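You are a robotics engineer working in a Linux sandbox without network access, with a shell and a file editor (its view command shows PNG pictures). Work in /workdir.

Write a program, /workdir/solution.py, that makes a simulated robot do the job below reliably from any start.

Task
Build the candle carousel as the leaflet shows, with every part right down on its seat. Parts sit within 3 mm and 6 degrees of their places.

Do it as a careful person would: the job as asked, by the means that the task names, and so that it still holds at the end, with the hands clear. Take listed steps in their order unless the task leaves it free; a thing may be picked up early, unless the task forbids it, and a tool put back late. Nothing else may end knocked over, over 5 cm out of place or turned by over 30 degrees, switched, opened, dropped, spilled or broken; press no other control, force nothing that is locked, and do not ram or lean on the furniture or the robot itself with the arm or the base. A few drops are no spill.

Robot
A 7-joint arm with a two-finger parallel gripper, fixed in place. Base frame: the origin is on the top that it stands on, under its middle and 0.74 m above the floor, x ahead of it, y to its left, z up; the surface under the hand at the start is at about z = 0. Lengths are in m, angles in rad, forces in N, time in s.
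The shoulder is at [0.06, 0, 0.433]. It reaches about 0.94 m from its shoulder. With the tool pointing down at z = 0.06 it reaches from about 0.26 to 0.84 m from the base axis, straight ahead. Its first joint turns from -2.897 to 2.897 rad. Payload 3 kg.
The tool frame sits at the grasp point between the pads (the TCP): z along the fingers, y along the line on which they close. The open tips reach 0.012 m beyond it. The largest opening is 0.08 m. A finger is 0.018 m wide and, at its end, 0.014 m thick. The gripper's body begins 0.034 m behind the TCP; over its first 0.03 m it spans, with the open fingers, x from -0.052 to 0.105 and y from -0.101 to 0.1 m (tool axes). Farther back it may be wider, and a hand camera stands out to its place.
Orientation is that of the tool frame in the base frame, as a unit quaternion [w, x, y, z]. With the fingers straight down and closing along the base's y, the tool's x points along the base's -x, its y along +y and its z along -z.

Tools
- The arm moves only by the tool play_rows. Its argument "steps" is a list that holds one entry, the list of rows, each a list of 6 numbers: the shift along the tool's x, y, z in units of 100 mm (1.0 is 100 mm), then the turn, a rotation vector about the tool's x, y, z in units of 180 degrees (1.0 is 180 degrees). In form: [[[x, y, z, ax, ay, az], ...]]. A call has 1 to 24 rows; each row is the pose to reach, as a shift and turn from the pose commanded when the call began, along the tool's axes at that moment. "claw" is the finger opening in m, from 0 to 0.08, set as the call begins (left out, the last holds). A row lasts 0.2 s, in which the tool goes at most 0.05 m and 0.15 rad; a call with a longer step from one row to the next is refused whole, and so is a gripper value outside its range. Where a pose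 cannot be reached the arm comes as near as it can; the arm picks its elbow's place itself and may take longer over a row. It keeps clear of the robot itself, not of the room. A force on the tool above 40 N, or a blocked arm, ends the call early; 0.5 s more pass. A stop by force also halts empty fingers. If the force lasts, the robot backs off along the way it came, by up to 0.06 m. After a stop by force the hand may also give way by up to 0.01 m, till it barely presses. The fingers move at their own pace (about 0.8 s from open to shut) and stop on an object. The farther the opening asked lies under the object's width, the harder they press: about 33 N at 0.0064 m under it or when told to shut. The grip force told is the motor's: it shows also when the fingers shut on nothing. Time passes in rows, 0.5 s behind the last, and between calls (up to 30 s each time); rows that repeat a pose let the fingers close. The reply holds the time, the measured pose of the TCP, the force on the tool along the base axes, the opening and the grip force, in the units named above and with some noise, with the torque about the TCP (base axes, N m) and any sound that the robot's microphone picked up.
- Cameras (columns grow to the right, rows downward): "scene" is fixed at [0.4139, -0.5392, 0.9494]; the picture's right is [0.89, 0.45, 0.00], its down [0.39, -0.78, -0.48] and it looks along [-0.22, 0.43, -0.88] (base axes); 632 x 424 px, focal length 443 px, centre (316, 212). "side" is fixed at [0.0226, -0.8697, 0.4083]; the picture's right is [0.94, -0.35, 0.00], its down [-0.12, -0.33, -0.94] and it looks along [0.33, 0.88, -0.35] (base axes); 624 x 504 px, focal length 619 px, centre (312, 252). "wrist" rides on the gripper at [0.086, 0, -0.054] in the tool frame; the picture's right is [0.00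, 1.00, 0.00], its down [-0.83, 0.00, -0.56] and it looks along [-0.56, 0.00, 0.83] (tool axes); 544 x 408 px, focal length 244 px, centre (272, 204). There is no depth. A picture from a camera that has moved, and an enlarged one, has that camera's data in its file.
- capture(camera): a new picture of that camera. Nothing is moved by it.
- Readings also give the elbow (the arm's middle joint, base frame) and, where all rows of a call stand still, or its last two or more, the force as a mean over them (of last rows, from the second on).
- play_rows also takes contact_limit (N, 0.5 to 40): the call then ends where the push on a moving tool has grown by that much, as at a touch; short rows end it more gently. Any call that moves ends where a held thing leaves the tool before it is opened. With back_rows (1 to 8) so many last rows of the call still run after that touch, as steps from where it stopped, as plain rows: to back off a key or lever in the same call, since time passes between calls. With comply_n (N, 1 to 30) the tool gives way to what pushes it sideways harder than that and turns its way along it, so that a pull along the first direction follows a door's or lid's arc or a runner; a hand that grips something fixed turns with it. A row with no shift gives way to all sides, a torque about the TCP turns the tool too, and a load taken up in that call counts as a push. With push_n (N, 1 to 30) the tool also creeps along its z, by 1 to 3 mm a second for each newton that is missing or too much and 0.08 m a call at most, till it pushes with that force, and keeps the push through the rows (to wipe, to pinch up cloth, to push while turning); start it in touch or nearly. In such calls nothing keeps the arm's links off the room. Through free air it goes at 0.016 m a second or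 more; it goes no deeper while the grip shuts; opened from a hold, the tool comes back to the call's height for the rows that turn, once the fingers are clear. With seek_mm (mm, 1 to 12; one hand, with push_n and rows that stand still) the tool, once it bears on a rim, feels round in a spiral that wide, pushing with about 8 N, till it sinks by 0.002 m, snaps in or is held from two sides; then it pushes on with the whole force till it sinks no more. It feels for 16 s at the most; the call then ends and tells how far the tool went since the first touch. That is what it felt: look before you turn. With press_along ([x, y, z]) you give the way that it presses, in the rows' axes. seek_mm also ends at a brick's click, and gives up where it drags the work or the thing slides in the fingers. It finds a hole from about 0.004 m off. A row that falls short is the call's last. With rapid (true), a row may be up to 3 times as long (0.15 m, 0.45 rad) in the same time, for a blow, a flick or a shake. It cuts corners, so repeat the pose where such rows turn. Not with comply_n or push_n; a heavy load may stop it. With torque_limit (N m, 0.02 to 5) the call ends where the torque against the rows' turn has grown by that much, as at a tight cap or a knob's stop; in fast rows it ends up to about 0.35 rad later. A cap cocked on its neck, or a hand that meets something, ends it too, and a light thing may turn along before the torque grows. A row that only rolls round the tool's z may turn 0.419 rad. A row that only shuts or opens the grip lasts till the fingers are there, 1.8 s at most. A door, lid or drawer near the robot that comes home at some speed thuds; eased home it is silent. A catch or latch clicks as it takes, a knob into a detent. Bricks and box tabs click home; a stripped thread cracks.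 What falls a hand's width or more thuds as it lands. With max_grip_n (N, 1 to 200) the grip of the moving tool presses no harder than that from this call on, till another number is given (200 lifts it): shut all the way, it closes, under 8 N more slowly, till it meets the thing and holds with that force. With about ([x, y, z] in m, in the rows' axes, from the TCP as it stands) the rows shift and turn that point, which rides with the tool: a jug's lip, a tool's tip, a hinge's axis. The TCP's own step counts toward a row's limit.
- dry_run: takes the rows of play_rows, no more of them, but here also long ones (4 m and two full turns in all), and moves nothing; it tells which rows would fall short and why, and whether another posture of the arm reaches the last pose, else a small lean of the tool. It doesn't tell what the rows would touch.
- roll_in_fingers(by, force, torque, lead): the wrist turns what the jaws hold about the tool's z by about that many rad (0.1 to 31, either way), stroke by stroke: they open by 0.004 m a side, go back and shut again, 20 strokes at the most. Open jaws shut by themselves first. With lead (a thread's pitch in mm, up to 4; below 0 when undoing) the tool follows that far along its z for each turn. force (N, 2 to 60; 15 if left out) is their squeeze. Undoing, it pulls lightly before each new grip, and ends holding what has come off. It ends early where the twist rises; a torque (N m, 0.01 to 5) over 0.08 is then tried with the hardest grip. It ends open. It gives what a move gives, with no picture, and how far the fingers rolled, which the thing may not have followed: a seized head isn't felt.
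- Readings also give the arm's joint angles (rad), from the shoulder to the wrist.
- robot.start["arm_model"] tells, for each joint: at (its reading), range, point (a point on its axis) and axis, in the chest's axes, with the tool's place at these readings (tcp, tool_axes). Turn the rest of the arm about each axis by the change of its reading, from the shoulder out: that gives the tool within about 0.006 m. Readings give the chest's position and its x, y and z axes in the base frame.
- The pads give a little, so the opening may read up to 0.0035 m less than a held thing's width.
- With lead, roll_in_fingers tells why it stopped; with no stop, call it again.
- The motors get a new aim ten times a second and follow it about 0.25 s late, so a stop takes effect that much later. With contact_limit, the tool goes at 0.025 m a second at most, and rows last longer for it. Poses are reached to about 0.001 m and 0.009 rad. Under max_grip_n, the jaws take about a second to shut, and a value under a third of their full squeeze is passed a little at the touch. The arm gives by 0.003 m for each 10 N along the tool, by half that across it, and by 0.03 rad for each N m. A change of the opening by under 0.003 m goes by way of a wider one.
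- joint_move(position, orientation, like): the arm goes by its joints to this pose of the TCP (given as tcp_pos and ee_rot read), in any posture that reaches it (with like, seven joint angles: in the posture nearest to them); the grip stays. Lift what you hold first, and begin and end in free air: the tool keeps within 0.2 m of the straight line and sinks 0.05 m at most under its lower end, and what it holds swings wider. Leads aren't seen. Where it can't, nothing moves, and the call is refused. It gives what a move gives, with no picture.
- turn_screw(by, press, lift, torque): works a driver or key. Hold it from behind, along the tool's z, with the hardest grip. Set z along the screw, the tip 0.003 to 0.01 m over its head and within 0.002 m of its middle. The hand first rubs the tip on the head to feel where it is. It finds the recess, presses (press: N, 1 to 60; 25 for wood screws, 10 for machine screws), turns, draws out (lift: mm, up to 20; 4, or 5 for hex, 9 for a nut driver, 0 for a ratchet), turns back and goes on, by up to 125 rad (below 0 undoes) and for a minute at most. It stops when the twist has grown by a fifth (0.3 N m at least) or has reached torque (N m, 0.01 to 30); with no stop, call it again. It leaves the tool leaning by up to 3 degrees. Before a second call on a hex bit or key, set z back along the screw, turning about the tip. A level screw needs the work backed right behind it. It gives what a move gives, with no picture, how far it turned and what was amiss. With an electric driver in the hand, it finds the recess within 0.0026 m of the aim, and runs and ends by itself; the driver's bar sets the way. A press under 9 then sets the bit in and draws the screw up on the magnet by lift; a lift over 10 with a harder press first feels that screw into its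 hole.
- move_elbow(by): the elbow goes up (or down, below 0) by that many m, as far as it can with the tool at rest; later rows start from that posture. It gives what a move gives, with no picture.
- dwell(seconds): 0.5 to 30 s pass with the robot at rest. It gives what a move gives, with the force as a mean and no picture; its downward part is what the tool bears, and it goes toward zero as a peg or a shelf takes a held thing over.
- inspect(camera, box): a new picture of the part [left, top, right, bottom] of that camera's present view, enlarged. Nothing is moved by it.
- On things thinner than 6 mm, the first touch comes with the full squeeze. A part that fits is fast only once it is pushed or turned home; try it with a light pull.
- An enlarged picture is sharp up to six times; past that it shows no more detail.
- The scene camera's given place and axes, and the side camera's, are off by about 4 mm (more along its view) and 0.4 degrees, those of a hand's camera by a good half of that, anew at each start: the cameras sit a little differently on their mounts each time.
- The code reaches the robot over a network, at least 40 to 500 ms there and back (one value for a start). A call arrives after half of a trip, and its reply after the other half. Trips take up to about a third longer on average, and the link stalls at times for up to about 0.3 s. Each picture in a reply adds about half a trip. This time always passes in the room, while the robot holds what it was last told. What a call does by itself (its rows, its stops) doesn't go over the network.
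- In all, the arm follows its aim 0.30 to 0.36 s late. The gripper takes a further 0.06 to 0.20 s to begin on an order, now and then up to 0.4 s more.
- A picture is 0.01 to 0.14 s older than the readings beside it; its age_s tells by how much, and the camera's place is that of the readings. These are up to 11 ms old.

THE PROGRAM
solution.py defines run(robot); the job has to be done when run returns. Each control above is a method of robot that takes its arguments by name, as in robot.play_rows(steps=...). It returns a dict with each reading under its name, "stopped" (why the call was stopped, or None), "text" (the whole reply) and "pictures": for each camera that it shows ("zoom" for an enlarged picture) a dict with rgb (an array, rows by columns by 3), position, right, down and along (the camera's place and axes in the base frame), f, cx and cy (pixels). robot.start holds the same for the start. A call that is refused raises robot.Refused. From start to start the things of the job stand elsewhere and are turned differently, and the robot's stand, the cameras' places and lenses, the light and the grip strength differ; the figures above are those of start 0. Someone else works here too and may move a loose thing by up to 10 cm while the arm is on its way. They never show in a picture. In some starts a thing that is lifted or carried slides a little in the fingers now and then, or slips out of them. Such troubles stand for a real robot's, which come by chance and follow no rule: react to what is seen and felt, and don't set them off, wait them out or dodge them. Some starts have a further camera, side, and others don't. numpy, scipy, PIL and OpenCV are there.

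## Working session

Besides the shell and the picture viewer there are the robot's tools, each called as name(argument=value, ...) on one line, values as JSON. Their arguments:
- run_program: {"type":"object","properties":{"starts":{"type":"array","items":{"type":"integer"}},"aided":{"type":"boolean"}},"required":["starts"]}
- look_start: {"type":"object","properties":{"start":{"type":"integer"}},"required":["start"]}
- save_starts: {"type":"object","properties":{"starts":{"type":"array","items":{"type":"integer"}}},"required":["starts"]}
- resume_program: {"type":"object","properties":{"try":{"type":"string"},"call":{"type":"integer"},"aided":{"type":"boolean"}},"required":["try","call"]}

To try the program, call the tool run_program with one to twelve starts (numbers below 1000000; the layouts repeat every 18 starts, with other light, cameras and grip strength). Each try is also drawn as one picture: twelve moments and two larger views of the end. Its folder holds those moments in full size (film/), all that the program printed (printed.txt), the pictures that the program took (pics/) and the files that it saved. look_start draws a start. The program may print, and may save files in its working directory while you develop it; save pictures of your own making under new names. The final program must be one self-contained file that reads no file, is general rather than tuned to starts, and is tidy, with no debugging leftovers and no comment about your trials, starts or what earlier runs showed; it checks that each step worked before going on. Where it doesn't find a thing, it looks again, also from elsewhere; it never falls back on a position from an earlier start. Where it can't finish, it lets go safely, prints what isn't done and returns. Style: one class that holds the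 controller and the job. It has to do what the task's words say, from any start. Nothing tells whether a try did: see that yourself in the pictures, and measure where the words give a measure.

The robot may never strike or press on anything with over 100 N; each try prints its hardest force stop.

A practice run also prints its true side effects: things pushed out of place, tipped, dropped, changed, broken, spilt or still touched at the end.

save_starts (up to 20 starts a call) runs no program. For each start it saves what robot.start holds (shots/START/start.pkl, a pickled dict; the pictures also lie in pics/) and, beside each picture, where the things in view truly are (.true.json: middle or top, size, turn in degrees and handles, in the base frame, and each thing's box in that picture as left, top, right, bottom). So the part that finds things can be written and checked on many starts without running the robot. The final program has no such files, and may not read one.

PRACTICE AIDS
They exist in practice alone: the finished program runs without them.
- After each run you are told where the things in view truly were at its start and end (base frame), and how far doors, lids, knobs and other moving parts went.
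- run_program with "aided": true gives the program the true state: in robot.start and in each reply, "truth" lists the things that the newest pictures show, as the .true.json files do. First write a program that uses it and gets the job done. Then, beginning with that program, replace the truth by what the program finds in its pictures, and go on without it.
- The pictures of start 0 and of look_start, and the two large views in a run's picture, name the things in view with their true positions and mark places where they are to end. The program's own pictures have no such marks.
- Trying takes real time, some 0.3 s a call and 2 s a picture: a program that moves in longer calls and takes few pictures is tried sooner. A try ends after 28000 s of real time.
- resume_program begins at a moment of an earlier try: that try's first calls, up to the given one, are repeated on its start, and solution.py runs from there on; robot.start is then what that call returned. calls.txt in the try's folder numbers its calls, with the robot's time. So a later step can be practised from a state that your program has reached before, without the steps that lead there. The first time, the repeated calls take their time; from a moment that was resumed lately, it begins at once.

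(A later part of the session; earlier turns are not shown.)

```bash
cd /workdir && sed -n 1,520p src/j_robot.py
```

```text
# ---------------------------------------------------------------- the job

# How far a thing may be expected to be shifted and turned from where it is thought to be.
ON_TABLE = np.array([0.01, 0.01, 0.001, 0.004, 0.004, 0.2])
ON_SEAT = np.array([0.001, 0.001, 0.002, 0.015, 0.015, 0.2])
ANYHOW = np.array([0.005, 0.005, 0.005, 0.2, 0.2, 0.2])
IN_HAND = np.array([0.0005, 0.0008, 0.0005, 0.02, 0.01, 0.02])
WIDE_SEARCH = (0.006, 0.002, 0.0006)
NARROW_SEARCH = (0.002, 0.0006)
HOVER = 0.005
NUDGES = np.vstack([np.zeros((2, 3)), polar(0.002, np.array([0, 2, 4, 1, 3, 5]) * np.pi / 3)])
TRIES = 10


def tool_of(reading):
    return pose(reading["tcp_pos"], Rotation.from_quat(np.roll(reading["ee_rot"], -1)).as_matrix())


class CarouselBuilder:
    """Drives the robot, keeps track of the things on the table, and builds the carousel."""

    def __init__(self, robot):
        self.robot, self.mishaps = robot, (RuntimeError, ValueError, robot.Refused)
        self.things = []
        self.held = self.hold = self.destination = self.stroke = None
        self.random, self.setbacks = np.random.default_rng(0), 0
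        self.note(robot.start)
        self.camera = make_view(robot.start["pictures"]["wrist"])
        self.mount = np.linalg.inv(self.tool) @ self.camera.told
        self.camera_fix = np.eye(4)
        self.tint, self.level = None, 0.0
        self.extent = np.array([[-2.0, -2.0], [2.0, 2.0]])
        self.steps = leaflet_steps()

    # ------------------------------------------------------------ moving

    def note(self, reply):
        """Takes the readings from a reply; tells whether the move ran to its end."""
        self.reading, self.tool = reply, tool_of(reply)
        self.q, self.gap = np.array(reply["joint angles"]), reply["finger_gap"]
        if self.held:
            self.held.pose = self.tool @ self.hold
            if self.gap < 0.002:
                part, self.held = self.held, None
                part.pose = settled(part)
                self.miss(part, "has slipped out of the fingers")
        return not reply["stopped"]

    def play(self, tools, **options):
        """Leads the tool through poses, counted from where it is now."""
        moves = np.linalg.inv(self.tool) @ tools
        rows = np.c_[moves[:, :3, 3] * 10, turn_vector(moves[:, :3, :3]) / np.pi]
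        return self.note(self.robot.play_rows(steps=[rows.tolist()], **options))

    def slide(self, *targets, step=0.012, **options):
        """Moves the tool along straight lines, and makes up for a small miss; tells whether it got there."""
        lines, goal = list(zip((self.tool, *targets), targets)), targets[-1]
        counts = np.array([max(apart(a, b) / step, angle_between(a, b) / 0.07) for a, b in lines])
        counts = 1 + (counts / max(1, counts.sum() / 20)).astype(int)
        tools = np.concatenate([between(a, b, n + 1)[1:] for (a, b), n in zip(lines, counts)])
        if self.play(tools, **options) and 0.0015 < apart(self.tool, goal) < 0.008:
            self.play(between(self.tool, goal, 3)[1:], **options)
        return apart(self.tool, goal) < 0.003

    def set_fingers(self, opening):
        self.play(self.tool[None], claw=float(min(opening, 0.08)))

    def back_out(self):
        """Takes the hand back into free air along the stroke that it is on."""
        if self.stroke:
            end = self.stroke.end[:3, 3]
            rise = max(end[2] + self.stroke.rise - self.tool[2, 3], 0)
            self.slide(shifted(self.tool, rise * UP), pose(end + self.stroke.out, self.tool[:3, :3]), step=0.008)
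            self.stroke = None

    def scene(self, without=(), also=()):
        spheres = [carried(t.pose, t.kind.balls) for t in self.others(*without) + list(also)]
        load = carried(self.hold, self.held.kind.balls) if self.held else np.zeros((0, 4))
        return Record(balls=np.vstack([PEDESTAL_BALLS, *spheres]), extent=self.extent, load=load, gap=self.gap)

    def swing(self, start, goal):
        """Takes the arm straight from one posture to another, in shorter moves if it must."""
        tool, middle = link_poses(goal)[4], (start + goal) / 2
        orientation = np.roll(Rotation.from_matrix(tool[:3, :3]).as_quat(), 1)
        try:
            self.note(self.robot.joint_move(position=tool[:3, 3].tolist(), orientation=orientation.tolist(),
                                            like=goal.tolist()))
        except self.robot.Refused:
            if abs(goal - start).max() > 0.25:
                self.swing(start, middle)
                self.swing(middle, goal)
            else:
                self.slide(link_poses(middle)[4], tool, contact_limit=8)
        if self.reading["stopped"]:
            raise RuntimeError(f"the arm was stopped on its way ({self.reading['stopped']})")

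    def travel(self, goal):
        """Takes the arm through free air to a posture."""
        route = plan_route(self.q, goal, self.scene(), self.hold[:3, 2] if self.held else None)
        if route is None:
            raise RuntimeError("the arm finds no free way")
        route = route[:1] + [q for a, b in zip(route, route[1:]) for q in legs(a, b)]
        for a, b in zip(route, route[1:]):
            self.swing(a, b)

    def whim(self, *shape):
        """Costs by chance, which grow with each setback, so that what has failed is next tried otherwise."""
        return self.random.uniform(0, 0.7 * max(self.setbacks - 1, 0), shape)

    # ------------------------------------------------------------ keeping track

    def one(self, what):
        return next(t for t in self.things if t.kind is what)

    def others(self, *left_out):
        return [t for t in self.things if t is not self.held and all(t is not o for o in left_out)]

    def riders(self, thing):
        return [t for t in self.things if t.host is thing]

    def hiding(self, thing):
        """The things that may stand between the camera and a thing."""
        return [t for t in self.things if t is not thing and t.host is not thing and not t.lost]

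    def put(self, thing, place):
        """Records a thing's new place; what sits on it goes along."""
        for rider in self.riders(thing):
            self.put(rider, place @ np.linalg.inv(thing.pose) @ rider.pose)
        thing.pose = place

    def miss(self, thing, why):
        thing.lost = True
        raise RuntimeError(f"the {thing.kind.name} {why}")

    def vacant(self, points, thing=None):
        """Which points of the table no other thing is known to stand on."""
        free = norm(points[:, :2]) > 0.125
        for other in (t for t in self.others(thing) if not t.host and not t.lost):
            if other.kind is LEAFLET:
                local = apply(np.linalg.inv(other.pose), points)
                free &= (local[:, 0] < 0) | (abs(local[:, 1]) > 0.2)
            else:
                spheres = carried(other.pose, other.kind.balls) * [1, 1, 0, 1]
                free &= ball_room(np.c_[points * [1, 1, 0], np.full(len(points), 0.005)][:, None], spheres) > 0
        return free

    # ------------------------------------------------------------ looking

    def picture(self, points=None):
        """A view from the hand's camera, enlarged around the points if there are any."""
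        if points is None:
            view = make_view(self.robot.capture(camera="wrist")["pictures"]["wrist"])
        else:
            self.camera.pose, size = self.tool @ self.mount @ self.camera_fix, self.camera.size
            pixels = np.clip(project(self.camera, points)[0], 0, size)
            box = size * np.clip(((np.ptp(pixels, axis=0) + 24) / size).max(), 1 / 6, 0.98)
            corner = np.clip((pixels.min(0) + pixels.max(0) - box) / 2, 0, size - box)
            reply = self.robot.inspect(camera="wrist", box=np.r_[corner, corner + box].tolist())
            view = make_view(reply["pictures"]["zoom"])
        view.pose, view.gap = view.told @ self.camera_fix, self.gap
        view.tool = self.tool = view.told @ np.linalg.inv(self.mount)
        if self.tint is not None:
            name_colours(view, self.tint)
        if self.held:
            self.held.pose = self.tool @ self.hold
        return view

    def look_at(self, thing):
        """A wide view and a close-up of a thing, from where the hand is."""
        return [self.picture(), self.picture(apply(thing.pose, thing.kind.hull.corners))]

    def go_high(self, radius, angle, lean):
        """Takes the hand high above the table; tells whether it can be there."""
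        tool = pose(SHOULDER * [1, 1, 0] + polar(radius, angle, 0.42), tool_axes(angle + np.pi, lean))
        cost, q = plan_postures(tool[None], self.scene())
        if np.isfinite(cost):
            self.travel(q)
        return np.isfinite(cost)

    def survey(self):
        """Views of the whole table from high above it; after setbacks, from other places."""
        rounds = (0.36, 0.4, (15, 90, 60, 30, 0, -30, -60, -90)), (0.5, 0.2, (-50, 20, 55))
        return [self.picture() for radius, lean, angles in rounds for angle in np.radians(angles)
                if self.go_high(radius, angle + wrap(0.2 * self.setbacks, 0.52), lean)]

    def look_around(self, point, distance, close_up=None):
        """Views of a point from four sides, enlarged around the points of a close-up if there are any."""
        yaws, leans, ranges = np.array(block(np.arange(-8, 8) * np.pi / 8, np.arange(-0.5, 1.01, 0.25),
                                             distance * np.array([1, 1.3]))).T
        axes = tool_axes(np.arctan2(*(SHOULDER - point)[1::-1]) + yaws, leans)
        sight = unit(self.mount[:3, 2] - 0.15 * self.mount[:3, 1])
        tools = pose(point - axes @ self.mount[:3, 3] - ranges[:, None] * (axes @ sight), axes)
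        cost, views = ranges / distance + tightness(tool_room(tools, self.scene()), 0.02, FAR), []
        for yaw, lean in ((0, 0.9), (-1.5, 0.5), (np.pi, 0), (1.5, 0.5)):
            unlike = 2 * wrap(yaws - yaw) ** 2 + self.whim(len(yaws)) + 4 * (leans - lean) ** 2
            chosen = choose(stroke_options(tools[None], self.scene(), self.gap, cost + unlike))
            if chosen:
                self.travel(chosen[1][0].q)
                views.append(self.picture(close_up))
        return views

    def refine(self, thing, views, least=0.55):
        """Corrects the place of a resting thing from its outline.

        Tells whether it was seen there, or gives None if too little of that place is in sight.
        """
        what, others = loaded(thing, self.riders(thing)), self.hiding(thing)
        play = (ON_SEAT if thing.host else ON_TABLE).copy()
        if not what.period and abs(thing.pose[2, 2]) > 0.99:
            play[5] = 1e-5
        fits = [fit(views, what, settled(thing), others, play, reaches) for reaches in (NARROW_SEARCH, WIDE_SEARCH)]
        result = max(fits, key=lambda f: f.found)
        if thing.kind in (BASE, TURNTABLE):
            spin = about(2, peg_turn(views, thing.kind, result.pose, others + self.riders(thing)))
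            spun = fit(views, what, result.pose @ pose(rotation=spin), others, play, NARROW_SEARCH)
            result = spun if spun.found > result.found - 0.04 else result
        self.last_fit = result
        if result.visible < 30:
            return None
        if result.found > least:
            self.put(thing, result.pose)
        return bool(result.found > least)

    def locate(self, thing, views):
        """Measures the place of a resting thing, and first that of what it sits on."""
        if thing.host and self.refine(thing.host, views, least=0.4) is False:
            self.miss(thing.host, "is not where it was")
        if not self.refine(thing, views):
            self.miss(thing, "is not seen at its place")

    def check_neighbours(self, view, *known):
        """Makes sure that no loose thing near the hand has been moved."""
        for thing in self.others(self.one(LEAFLET), *known):
            if not thing.host and not thing.lost and apart(thing.pose, self.tool) < 0.35:
                result = fit([view], loaded(thing, self.riders(thing)), thing.pose, self.hiding(thing),
                             ON_TABLE, WIDE_SEARCH)
                if result.visible > 40 and result.found < 0.3:
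                    self.miss(thing, "is not where it was")

    def check_hold(self, views):
        """Measures how the held part sits in the fingers, where it may have slid; tells whether it is seen there."""
        def attempt(sunk, slack, reaches):
            return fit(views, part.kind, shifted(part.pose, -sunk * UP), self.hiding(part), IN_HAND * slack,
                       reaches, self.tool)

        part = self.held
        fits = [attempt(0, 1, NARROW_SEARCH), attempt(0, 4, (0.004, *NARROW_SEARCH)), attempt(0, 10, (0.012, *WIDE_SEARCH))]
        if max(f.found for f in fits) < 0.85:
            fits += [attempt(sunk, 6, WIDE_SEARCH) for sunk in np.arange(0.008, min(part.kind.hull.radius, 0.06), 0.008)]
        result = fits[np.argmax([f.found - 0.02 * min(rank, 3) for rank, f in enumerate(fits)])]
        self.last_fit = result
        if result.found > 0.5:
            part.pose, self.hold = result.pose, np.linalg.inv(self.tool) @ result.pose
        return result.found > 0.5

    def take_stock(self):
        """Finds the table, the leaflet and all the parts."""
        self.things = []
        self.slide(shifted(self.tool, UP * max(0.42 - self.tool[2, 3], 0)), step=0.04, claw=0.08)
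        views = self.survey()
        self.tint = table_tint(views)
        for view in views:
            name_colours(view, self.tint)
        self.extent = table_extent(views)
        for what in (LEAFLET, BASE, FULL_RACK, FAN, TURNTABLE, CROSS, GNOME, TREE, CUP, CUP, CUP, CUP):
            found = search(views, what, self.extent, self.vacant)
            if not found or found[0].score < 0.4:
                raise RuntimeError(f"the {what.name} was not found")
            self.things.append(make_thing(RACK if what is FULL_RACK else what, found[0].pose))
        rack = self.one(RACK)
        for seat in seats(PILLAR, RACK, RACK_PEGS, 12) + seats(CANDLE, RACK, RACK_SOCKETS, 10):
            self.things.append(make_thing(seat.kind, rack.pose @ seat.local))
            self.things[-1].host, self.things[-1].seat = rack, seat
        self.calibrate(views)
        for thing in self.others(self.one(LEAFLET)):
            if not thing.host:
                self.refine(thing, views)

    def calibrate(self, views):
        """Finds how the camera really sits on the hand, from views of the base from all sides."""
        base = self.one(BASE)
        near = self.look_around(middle_of(BASE, base.pose), 0.22)
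        self.refine(base, near + views, least=0.1)
        result = fit(near + views, BASE, base.pose, self.hiding(base), ON_TABLE, (0.006,) + WIDE_SEARCH,
                     camera_play=np.repeat([0.003, 0.006], 3))
        if result.found < 0.7:
            raise RuntimeError("the views of the base do not agree")
        self.camera_fix = self.camera_fix @ result.camera
        self.level = result.pose[2, 3]
        for thing in self.things:
            thing.rest = shifted(thing.rest, self.level * UP)
        self.put(base, result.pose)

    def guesses(self, thing, views, area):
        """Where a lost thing may be in an area of the views, standing or fallen."""
        what = loaded(thing, self.riders(thing))
        found = search(views, what, area, lambda points: self.vacant(points, thing), rest=pose(self.level * UP))[:2]
        if thing.kind not in (BASE, RACK):
            found += search_fallen([without_known(v, self.hiding(thing), thing.kind) for v in views], thing.kind, area, 6)
        return [f.pose for f in sorted(found, key=lambda f: -f.score) if f.score > 0.2]

    def recognise(self, thing, middle):
        """Takes a close look at where a lost thing seems to be; tells whether it is there."""
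        what, size = loaded(thing, self.riders(thing)), thing.kind.hull.radius
        views = self.look_around(middle, 0.18 + size, middle + 1.2 * size * np.vstack([np.eye(3), -np.eye(3)]))
        if thing.host and self.refine(thing, views, least=0.7):
            return True
        fits = [fit(views, what, place, self.hiding(thing), ANYHOW, (0.006, *WIDE_SEARCH))
                for place in self.guesses(thing, views, middle[:2] + [[-size], [size]])]
        best = max(fits, key=lambda f: f.found * min(f.visible / 80, 1) + 0.01 * f.pose[2, 2], default=None)
        self.last_fit = best
        if not best or best.found < 0.65 or best.visible < 80:
            return False
        place = best.pose
        if place[2, 2] > 0.997 and abs(place[2, 3] - self.level) < 0.003:
            place = pose([*place[:2, 3], self.level], about(2, yaw_of(place)))
        if what.period:
            alike = place @ symmetries(what)
            place = alike[np.einsum("nij,ij->n", alike[:, :3, :3], thing.pose[:3, :3]).argmax()]
        else:
            place = place @ pose(rotation=about(2, np.arctan2(place[2, 1], place[2, 0])))
        self.put(thing, place)
        thing.host, thing.seat, thing.rest = None, None, place
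        return True

    def find_again(self, thing):
        """Looks for a lost thing around its last place, then all over the table."""
        last, tried = middle_of(thing.kind, thing.pose), []
        views = self.look_around(last, 0.32)
        if thing.host and self.refine(thing, views, least=0.75):
            return
        for area in (np.clip(last[:2] + [[-0.2], [0.2]], *self.extent), self.extent):
            if area is self.extent:
                views += self.survey()
            for place in self.guesses(thing, views, area)[:4]:
                middle = middle_of(thing.kind, place)
                if all(norm(middle - other) > thing.kind.hull.radius for other in tried):
                    tried.append(middle)
                    if self.recognise(thing, middle):
                        return
        raise RuntimeError(f"the {thing.kind.name} is nowhere to be seen")

    # ------------------------------------------------------------ picking and placing

    def adopt(self, stroke, end, what):
        """Begins a stroke whose end has been measured anew, if that is still near the planned one."""
        if apart(end, stroke.end) > 0.009 or angle_between(end, stroke.end) > 0.15:
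            raise RuntimeError(f"the {what.name} is otherwise than the move was planned for")
        self.stroke = changed(stroke, end=end)

    def reach_for(self, thing, stroke, opening):
        """Brings the open fingers round a thing."""
        grip = np.linalg.inv(thing.pose) @ stroke.end
        self.set_fingers(opening)
        self.travel(stroke.q)
        views = self.look_at(thing)
        self.locate(thing, views)
        self.check_neighbours(views[0], thing, thing.host)
        end = thing.pose @ grip
        self.adopt(stroke, end, thing.kind)
        if not self.slide(shifted(end, stroke.out), shifted(end, stroke.rise * UP), end, contact_limit=5):
            self.miss(thing, "was not reached")
        if self.refine(thing, [self.picture()], least=0.4) is False or apart(thing.pose @ grip, end) > 0.004:
            self.miss(thing, "is not between the fingers")

    def pick(self, part, stroke, grip, width):
        alike = np.linalg.inv(part.pose) @ stroke.end @ np.linalg.inv(grip)
        self.reach_for(part, stroke, width + 0.014)
        self.set_fingers(0)
        if self.fallen(part) and 0.006 < self.gap < width - 0.004:
            askew = wrap(np.arctan2(*self.tool[1::-1, 1]) - np.arctan2(*part.pose[1::-1, 1]), np.pi)
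            part.pose = moved(self.tool, askew * UP) @ np.linalg.inv(self.tool) @ part.pose
        elif abs(self.gap + 0.001 - width) > 0.003:
            self.set_fingers(max(self.gap, width) + 0.014)
            self.miss(part, "was not caught by the fingers")
        part.host, part.seat, part.rest = None, None, part.pose @ alike
        self.held, self.hold = part, np.linalg.inv(self.tool) @ part.rest
        self.back_out()

    def seat_pose(self, seat):
        return self.one(seat.host).pose @ seat.local if seat.host else seat.local

    def seat_options(self, seat, grips, scene, widths):
        place, away = self.seat_pose(seat), 0.02 if seat.depths[0] > 0.02 else 0.045
        cost = 6 * (1 - seat.turns[:, 2, 2]) + self.whim(len(seat.turns))
        return stroke_options(place @ seat.turns @ grips[:, None], scene, widths + 0.01, cost,
                              seat.depths[0] + HOVER, away, carried(place @ seat.turns, seat.kind.balls))

    def plan_fetch(self, part, seat, without=(), gripping=proper_grips):
        """The stroke, the pose and the width of a grip on a part that suits the seat too, or None."""
        grips, scene = gripping(part), self.scene([part, *without])
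        if not len(grips.poses):
            return None
        alike, lift = part.pose @ grips.turns, 0.008 + (part.seat.depths[0] if part.seat else 0.01)
        costs = (grips.costs + self.whim(len(grips.costs)))[:, None] + self.whim(len(alike))
        taking = stroke_options(alike @ grips.poses[:, None], scene, grips.widths + 0.014, costs,
                                lift, 0.04, carried(alike, part.kind.balls))
        chosen = choose(taking, self.seat_options(seat, grips.poses, scene, grips.widths))
        return chosen and (chosen[1][0], grips.poses[chosen[0]], grips.widths[chosen[0]])

    def bring(self, part, seat, gripping=proper_grips):
        """Takes a part to a seat; tells whether there is a grip for that."""
        plan = self.plan_fetch(part, seat, gripping=gripping)
        if plan:
            self.destination = seat
            self.pick(part, *plan)
            self.place(seat)
        return bool(plan)

    def aligned(self, seat):
        """The tool pose at which the held part sits on the seat."""
        return self.seat_pose(seat) @ np.linalg.inv(self.hold)

    def sight(self, seat):
        """Looks at the held part and at what it is to sit on."""
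        views = self.look_at(self.held)
        if not self.check_hold(views) and seat.host:
            raise RuntimeError(f"the {self.held.kind.name} is not seen clearly in the fingers")
        if seat.host:
            self.locate(self.one(BASE), views)
        if seat.host is TURNTABLE:
            self.refine(self.one(TURNTABLE), views, least=0.7)
        return views[0]

    def engage(self, seat, top, bottom):
        """Slides the held part from one height over its seat down to another; tells whether it went."""
        force, beyond = (6, 0.002) if bottom else (12, 0.008)
        for nudge in NUDGES:
            self.slide(shifted(self.aligned(seat), (top + HOVER) * UP), contact_limit=8)
            self.sight(seat)
            self.stroke.end = end = shifted(self.aligned(seat), nudge)
            self.slide(shifted(end, (top + 0.003) * UP), shifted(end, (bottom - beyond) * UP),
                       step=0.002, contact_limit=force)
            short = (self.tool - end)[2, 3] - bottom
            print("   short %.1f" % (short * 1000), self.reading["contact_force"])
            if -0.0065 < short < 0.0025:
                return True
        return False

    def place(self, seat):
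        """Sets the held part right down on a seat, lets go, and sees that it sits there."""
        part = self.held
        chosen = choose(self.seat_options(seat, np.linalg.inv(self.hold)[None], self.scene(), self.gap))
        if not chosen:
            raise RuntimeError(f"the {part.kind.name} cannot be set down as it is held")
        stroke = chosen[1][0]
        aim = changed(seat, local=seat.local @ np.linalg.inv(self.seat_pose(seat)) @ stroke.end @ self.hold)
        self.travel(stroke.q)
        self.check_neighbours(self.sight(aim), self.one(BASE))
        self.adopt(stroke, self.aligned(aim), part.kind)
        bottoms = [*(seat.depths[1:] + HOVER + 0.002), 0]
        if not seat.host:
            self.slide(shifted(self.stroke.end, stroke.rise * UP), shifted(self.stroke.end, -0.006 * UP),
                       step=0.003, contact_limit=3)
        elif not all(self.engage(aim, top, bottom) for top, bottom in zip(seat.depths, bottoms)):
            raise RuntimeError(f"the {part.kind.name} does not go down on its seat")
        self.held, part.pose = None, self.seat_pose(aim)
        part.host, part.seat, part.rest = seat.host and self.one(seat.host), seat.host and seat, part.pose
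        self.set_fingers(self.gap + 0.01)
        self.back_out()
        self.locate(part, self.look_at(part))

    def free_spot(self, part, avoid=(), tilts=(0,)):
        """A seat on the open table, within easy reach and near a part."""
        spots = plane_grid(self.extent[0] + 0.1, self.extent[1] - 0.15, 0.02, self.level).reshape(-1, 3)
        spots = spots[(abs(norm((spots - SHOULDER)[:, :2]) - 0.43) < 0.13) & self.vacant(spots, part)]
        size = part.kind.hull.radius if max(tilts) else norm(part.kind.hull.corners[:, :2]).max()
        room = ball_room(np.c_[spots, np.full(len(spots), size)][:, None], self.scene([part], avoid).balls)
        cost = tightness(room, 0.01, 0.12) + 2 * norm(spots - part.pose[:3, 3]) + 0.3 * self.whim(len(spots))
        return table_seat(part.kind, spots[cost.argmin()], tilts)

    def put_down(self):
        """Sets the held part on the table, if need be as it lay before."""
        self.place(self.free_spot(self.held, tilts=[*self.held.kind.tilts, tilt_of(self.held.rest)]))

    def set_aside(self, part, avoid=()):
        if not self.bring(part, self.free_spot(part, avoid)):
            raise RuntimeError(f"the fingers cannot get at the {part.kind.name}")

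    def fallen(self, part):
        return not part.host and (part.pose[2, 2] < 0.99 or part.pose[2, 3] > self.level + 0.005)

    def raise_up(self, part):
        """Brings a fallen part nearer to standing, or else into the open; tells whether it could."""
        now = tilt_of(part.pose)
        better = [tilt for tilt in part.kind.tilts if not tilt or tilt < now - 0.2]
        return (self.bring(part, self.free_spot(part, tilts=better))
                or self.bring(part, self.free_spot(part, tilts=[now]), makeshift_grips))

    # ------------------------------------------------------------ siting the base

    def site_cost(self, site, staying):
        """How hard it would be to fit the cups with the base at a site."""
        standing = [make_thing(BASE, site)] + [make_thing(s.kind, site @ s.local)
                                               for step in self.steps[:4] for s in step if s.host is BASE]
        scene = self.scene(self.others(*staying), standing)
        total, grips = 0.0, proper_grips(make_thing(CUP, np.eye(4)))
        for seat in self.steps[4]:
            ends = site @ seat.local @ seat.turns @ grips.poses[:, None]
            chosen = choose(stroke_options(ends, scene, grips.widths + 0.009, grips.costs[:, None], 0.015, 0.045))
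            if chosen is None:
                return np.inf
            total += chosen[1][0].cost + grips.costs[chosen[0]]
        return total

    def in_the_way(self, site, things):
        """The things that the base would brush on its way to a site."""
        track = between(self.one(BASE).pose, site, 12)[:, None, :2, 3]
        hit = []
        for thing in things:
            spheres = carried(thing.pose, thing.kind.balls)
            room = (norm(spheres[:, :2] - track) - spheres[:, 3]).min(1) - 0.113
            if room.min() < min(0.014, room[0] - 0.001):
                hit.append(thing)
        return hit

    def choose_site(self):
        """A place and turn for the base at which the arm gets at all its pins."""
```

```bash
cd /workdir && sed -n 520,700p src/j_robot.py; cat hev2.py; cat ed.py
```

```text
        """A place and turn for the base at which the arm gets at all its pins."""
        base = self.one(BASE)
        small = [t for t in self.things if t.kind in (CUP, GNOME, TREE)]
        bulky, staying = self.others(base, *small), [t for t in self.things if t.kind in (LEAFLET, RACK, CANDLE, FAN)]
        middle = base.pose[:2, 3]
        spots = plane_grid(middle - 0.2, middle + 0.21, 0.02).reshape(-1, 3)
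        spots = np.array([p for p in spots if not self.in_the_way(pose(p), bulky)])
        outward = (spots - SHOULDER)[:, :2]
        room = ball_room(np.c_[spots, np.full(len(spots), 0.113)][:, None],
                         np.vstack([carried(t.pose, t.kind.balls) for t in staying]))
        effort = 2 * norm(spots[:, :2] - middle) + [0.4 * len(self.in_the_way(pose(p), small)) for p in spots]
        guess = effort + 40 * np.maximum(0.33 - norm(outward), 0) + 40 * np.maximum(0.04 - room, 0)
        best = Record(cost=np.inf, site=base.pose)
        for rank, i in enumerate(np.argsort(guess)[:30]):
            if best.cost < 0.25 * rank + 1:
                break
            for offset in (0, -0.25, 0.25):
                site = pose(spots[i], about(2, np.arctan2(*outward[i, ::-1]) + np.pi / 4 + offset))
                cost = effort[i] + self.site_cost(site, staying)
                if cost < best.cost:
                    best = Record(cost=cost, site=site)
        print("site", best.site[:3, 3], yaw_of(best.site), best.cost, rank)
        return best.site

    def drag_base(self, site):
        """Takes the base by its axle and one peg, and slides it towards a site."""
        base = self.one(BASE)
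        self.set_fingers(0.08)
        start, scene = settled(base), self.scene([base])
        move = np.r_[(site - start)[:2, 3], wrap(yaw_of(site) - yaw_of(start), BASE.period)]
        rise, best = np.linspace(0.06, 0, 4)[:, None] * UP, Record(cost=np.inf)
        for share in (1, 0.5, 0.25):
            track = moved(start, np.linspace(share, 0, 12)[:, None] * move)
            for grip in BASE.grips:
                tools = np.vstack([shifted(track[0] @ grip, rise), track @ grip, shifted(start @ grip, rise[::-1])])
                cost = 4 * (1 - share) + 8 * (grip[2, 0] - 0.2) ** 2 + tightness(tool_room(tools, scene).min(), *HAND_ROOM)
                if cost < best.cost:
                    arm_cost, q = plan_postures(tools, scene)
                    if cost + arm_cost < best.cost:
                        best = Record(cost=cost + arm_cost, q=q, end=start @ grip, rise=0.02, out=rise[0], share=share)
        if np.isinf(best.cost):
            raise RuntimeError("the base cannot be reached")
        self.reach_for(base, best, 0.08)
        self.set_fingers(0.064)
        if self.gap > 0.07:
            grip = np.linalg.inv(base.pose) @ self.tool
            self.play(moved(base.pose, np.linspace(0, best.share, 25)[1:, None] * move) @ grip)
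            self.put(base, self.tool @ np.linalg.inv(grip))
        self.stroke.end = self.tool
        self.set_fingers(0.08)
        self.back_out()
        self.locate(base, [self.picture()])

    def set_base(self, site):
        """Clears the way to a site and brings the base there."""
        base = self.one(BASE)
        for _ in range(4):
            if apart(base.pose, site) < 0.008 and abs(wrap(yaw_of(site) - yaw_of(base.pose), BASE.period)) < 0.08:
                return
            for thing in self.in_the_way(site, [t for t in self.things if t.kind in (CUP, GNOME, TREE)]):
                self.set_aside(thing, [make_thing(BASE, site)])
            self.drag_base(site)

    # ------------------------------------------------------------ building

    def loose_parts(self):
        return [t for t in self.others() if t.kind not in (BASE, RACK, LEAFLET) and (not t.host or t.host.kind is RACK)]

    def make_room(self, part, seat):
        """Moves a part into the open, or else the neighbour that keeps the hand from it or from its seat."""
        spot = self.free_spot(part)
        near = sorted(self.loose_parts(), key=lambda t: min(apart(t.pose, part.pose), apart(t.pose, self.seat_pose(seat))))
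        for count, thing in enumerate(near[:7], 1):
            gone = near[:count]
            if self.plan_fetch(part, seat, gone) or (
                    self.plan_fetch(part, spot, gone) and self.plan_fetch(make_thing(part.kind, spot.local), seat, gone)):
                return self.set_aside(thing, [make_thing(thing.kind, thing.pose)])
        raise RuntimeError(f"the hand cannot bring the {part.kind.name} to its seat")

    def filled(self, seat):
        return any(t.seat is seat and not t.lost for t in self.things)

    def fill(self, seat):
        """Brings a part of the right kind to a seat. A fallen one is taken first, or else stood up."""
        for _ in range(8):
            if self.filled(seat):
                return
            parts = sorted((t for t in self.loose_parts() if t.kind is seat.kind),
                           key=lambda t: apart(t.pose, self.one(BASE).pose) - self.fallen(t))
            if not any(self.bring(part, seat) or (self.fallen(part) and self.raise_up(part)) for part in parts):
                self.make_room(parts[0], seat)
        raise RuntimeError(f"there is no room for the hand around the {seat.kind.name}")

    def recover(self):
        """After a mishap, frees the hand, finds what is lost and sets down what is held."""
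        self.note(self.robot.dwell(seconds=1))
        self.back_out()
        lost = [t for t in self.things if t.lost]
        if self.held and (self.setbacks % 3 == 0 or (lost and self.held.kind is FAN)):
            self.put_down()
        if lost and not self.held:
            self.set_fingers(0.04)
        for thing in lost:
            self.find_again(thing)
            thing.lost = False
        if self.held:
            self.place(self.destination)

    def persist(self, action, *arguments):
        """Carries an action out, and tries again after mishaps."""
        for self.setbacks in range(TRIES):
            try:
                if self.setbacks:
                    self.recover()
                return action(*arguments)
            except self.mishaps as mishap:
                print(f"Trying again: {mishap}.")
        raise RuntimeError("too many mishaps in a row")

    def look_over(self):
        """Looks at the carousel from all sides and sees that each part sits on its seat."""
        base = self.one(BASE)
        views = self.look_around(base.pose[:3, 3] + 0.09 * UP, 0.28)
        self.locate(base, views)
        for part in self.things:
            if part.host and part.host.kind is not RACK and self.refine(part, views, least=0.45) is False:
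                self.miss(part, "is not seen on its seat")

    def open_seats(self):
        return [seat for step in self.steps for seat in step if not self.filled(seat)]

    def assemble(self):
        """Fills the seats in the leaflet's order, and again those whose parts are found astray."""
        for _ in range(3):
            for seat in self.open_seats():
                if seat.kind is FAN:
                    self.persist(self.look_over)
                if seat is self.open_seats()[0]:
                    self.persist(self.fill, seat)
            self.persist(self.look_over)
            if not self.open_seats():
                return

    def withdraw(self):
        """Sets down what is still held and takes the hand clear."""
        with suppress(*self.mishaps):
            self.back_out()
            if self.held:
                self.put_down()
        with suppress(*self.mishaps):
            if self.held:
                above = self.tool
                self.slide(shifted(above, -above[2, 3] * UP), contact_limit=3)
                self.held = None
                self.set_fingers(self.gap + 0.014)
                self.slide(shifted(above, 0.05 * UP))
            any(self.go_high(0.36, angle, 0.0) for angle in (-1.0, 1.0, 0.0))

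    def build(self):
        try:
            self.persist(self.take_stock)
            self.persist(self.set_base, self.choose_site())
            self.assemble()
        except self.mishaps as reason:
            print(f"Giving up: {reason}.")
        finally:
            self.withdraw()
        missing = ", ".join(seat.kind.name for seat in self.open_seats())
        print(f"Not done: {missing}." if missing else "The carousel is built.")


def run(robot):
    CarouselBuilder(robot).build()
from hev import *
import hev,sys
FIRM=np.array([.001,.001,.0007,.008,.004,.008]); SLID=np.array([.001,.001,.004,.008,.004,.008]); LOOSE=np.array([.004,.002,.004,.1,.1,.1])
def est(vs,what,P,others):
    T=vs[0].tool; frame=pose(T[:3,3],about(2,np.arctan2(-T[0,1],T[1,1])))
    def attempt(sunk,play,reaches,doubt):
        r=fit(vs,what,shifted(P,-sunk*UP),others,play,reaches,frame); r.merit=r.visible*(r.found-0.6-doubt); return r
    fits=[attempt(0,FIRM,(0.003,*NARROW_SEARCH),0),attempt(0.005,SLID,(0.003,*NARROW_SEARCH),0.04)]
    if max(f.found for f in fits)<0.9:
        fits+=[attempt(s,SLID,(0.004,*NARROW_SEARCH),0.06) for s in np.arange(0.011,min(what.hull.radius,0.06),0.007)]
        fits+=[attempt(0,LOOSE,(0.012,*WIDE_SEARCH),0.1)]
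    return max(fits,key=lambda f:f.merit).pose
def one(e):
    what=KINDS[e['kind']]; V=[views(e,k) for k in (0,1)]; out=[]
    for s in (0,0.005,0.011):
        hold=np.linalg.inv(V[0][0][0].tool)@shifted(V[0][0][0].tool@e['hold'],s*UP)
        for vs,others in V:
            P=est(vs,what,vs[0].tool@hold,others); hold=np.linalg.inv(vs[0].tool)@P
        out.append(error(e,P))
    return out
if __name__=='__main__':
    res=go(one,['0','5','11'])
    for e,r in zip(E,res):
        r=np.array(r)
        if abs(r[:,:2]).max()>2.2 or abs(r[:,2]).max()>3.5: print(e['run'][5:],e['kind'],e['obs'][1]['n2'],'lean %.0f'%e['obs'][1]['lean'],'tilt',e['obs'][1]['tilt'],r[0].round(1),r[1:,2].round(1))
def sub(p,*pairs):
    p='/workdir/'+p; s=open(p).read()
    for a,b in zip(pairs[::2],pairs[1::2]):
        assert s.count(a)>=1,(p,a)
        s=s.replace(a,b)
    open(p,'w').write(s)
def cut(p,a,b,new):
    p='/workdir/'+p; s=open(p).read(); i=s.index(a); j=s.index(b,i+1) if b else len(s); open(p,'w').write(s[:i]+new+s[j:])
```

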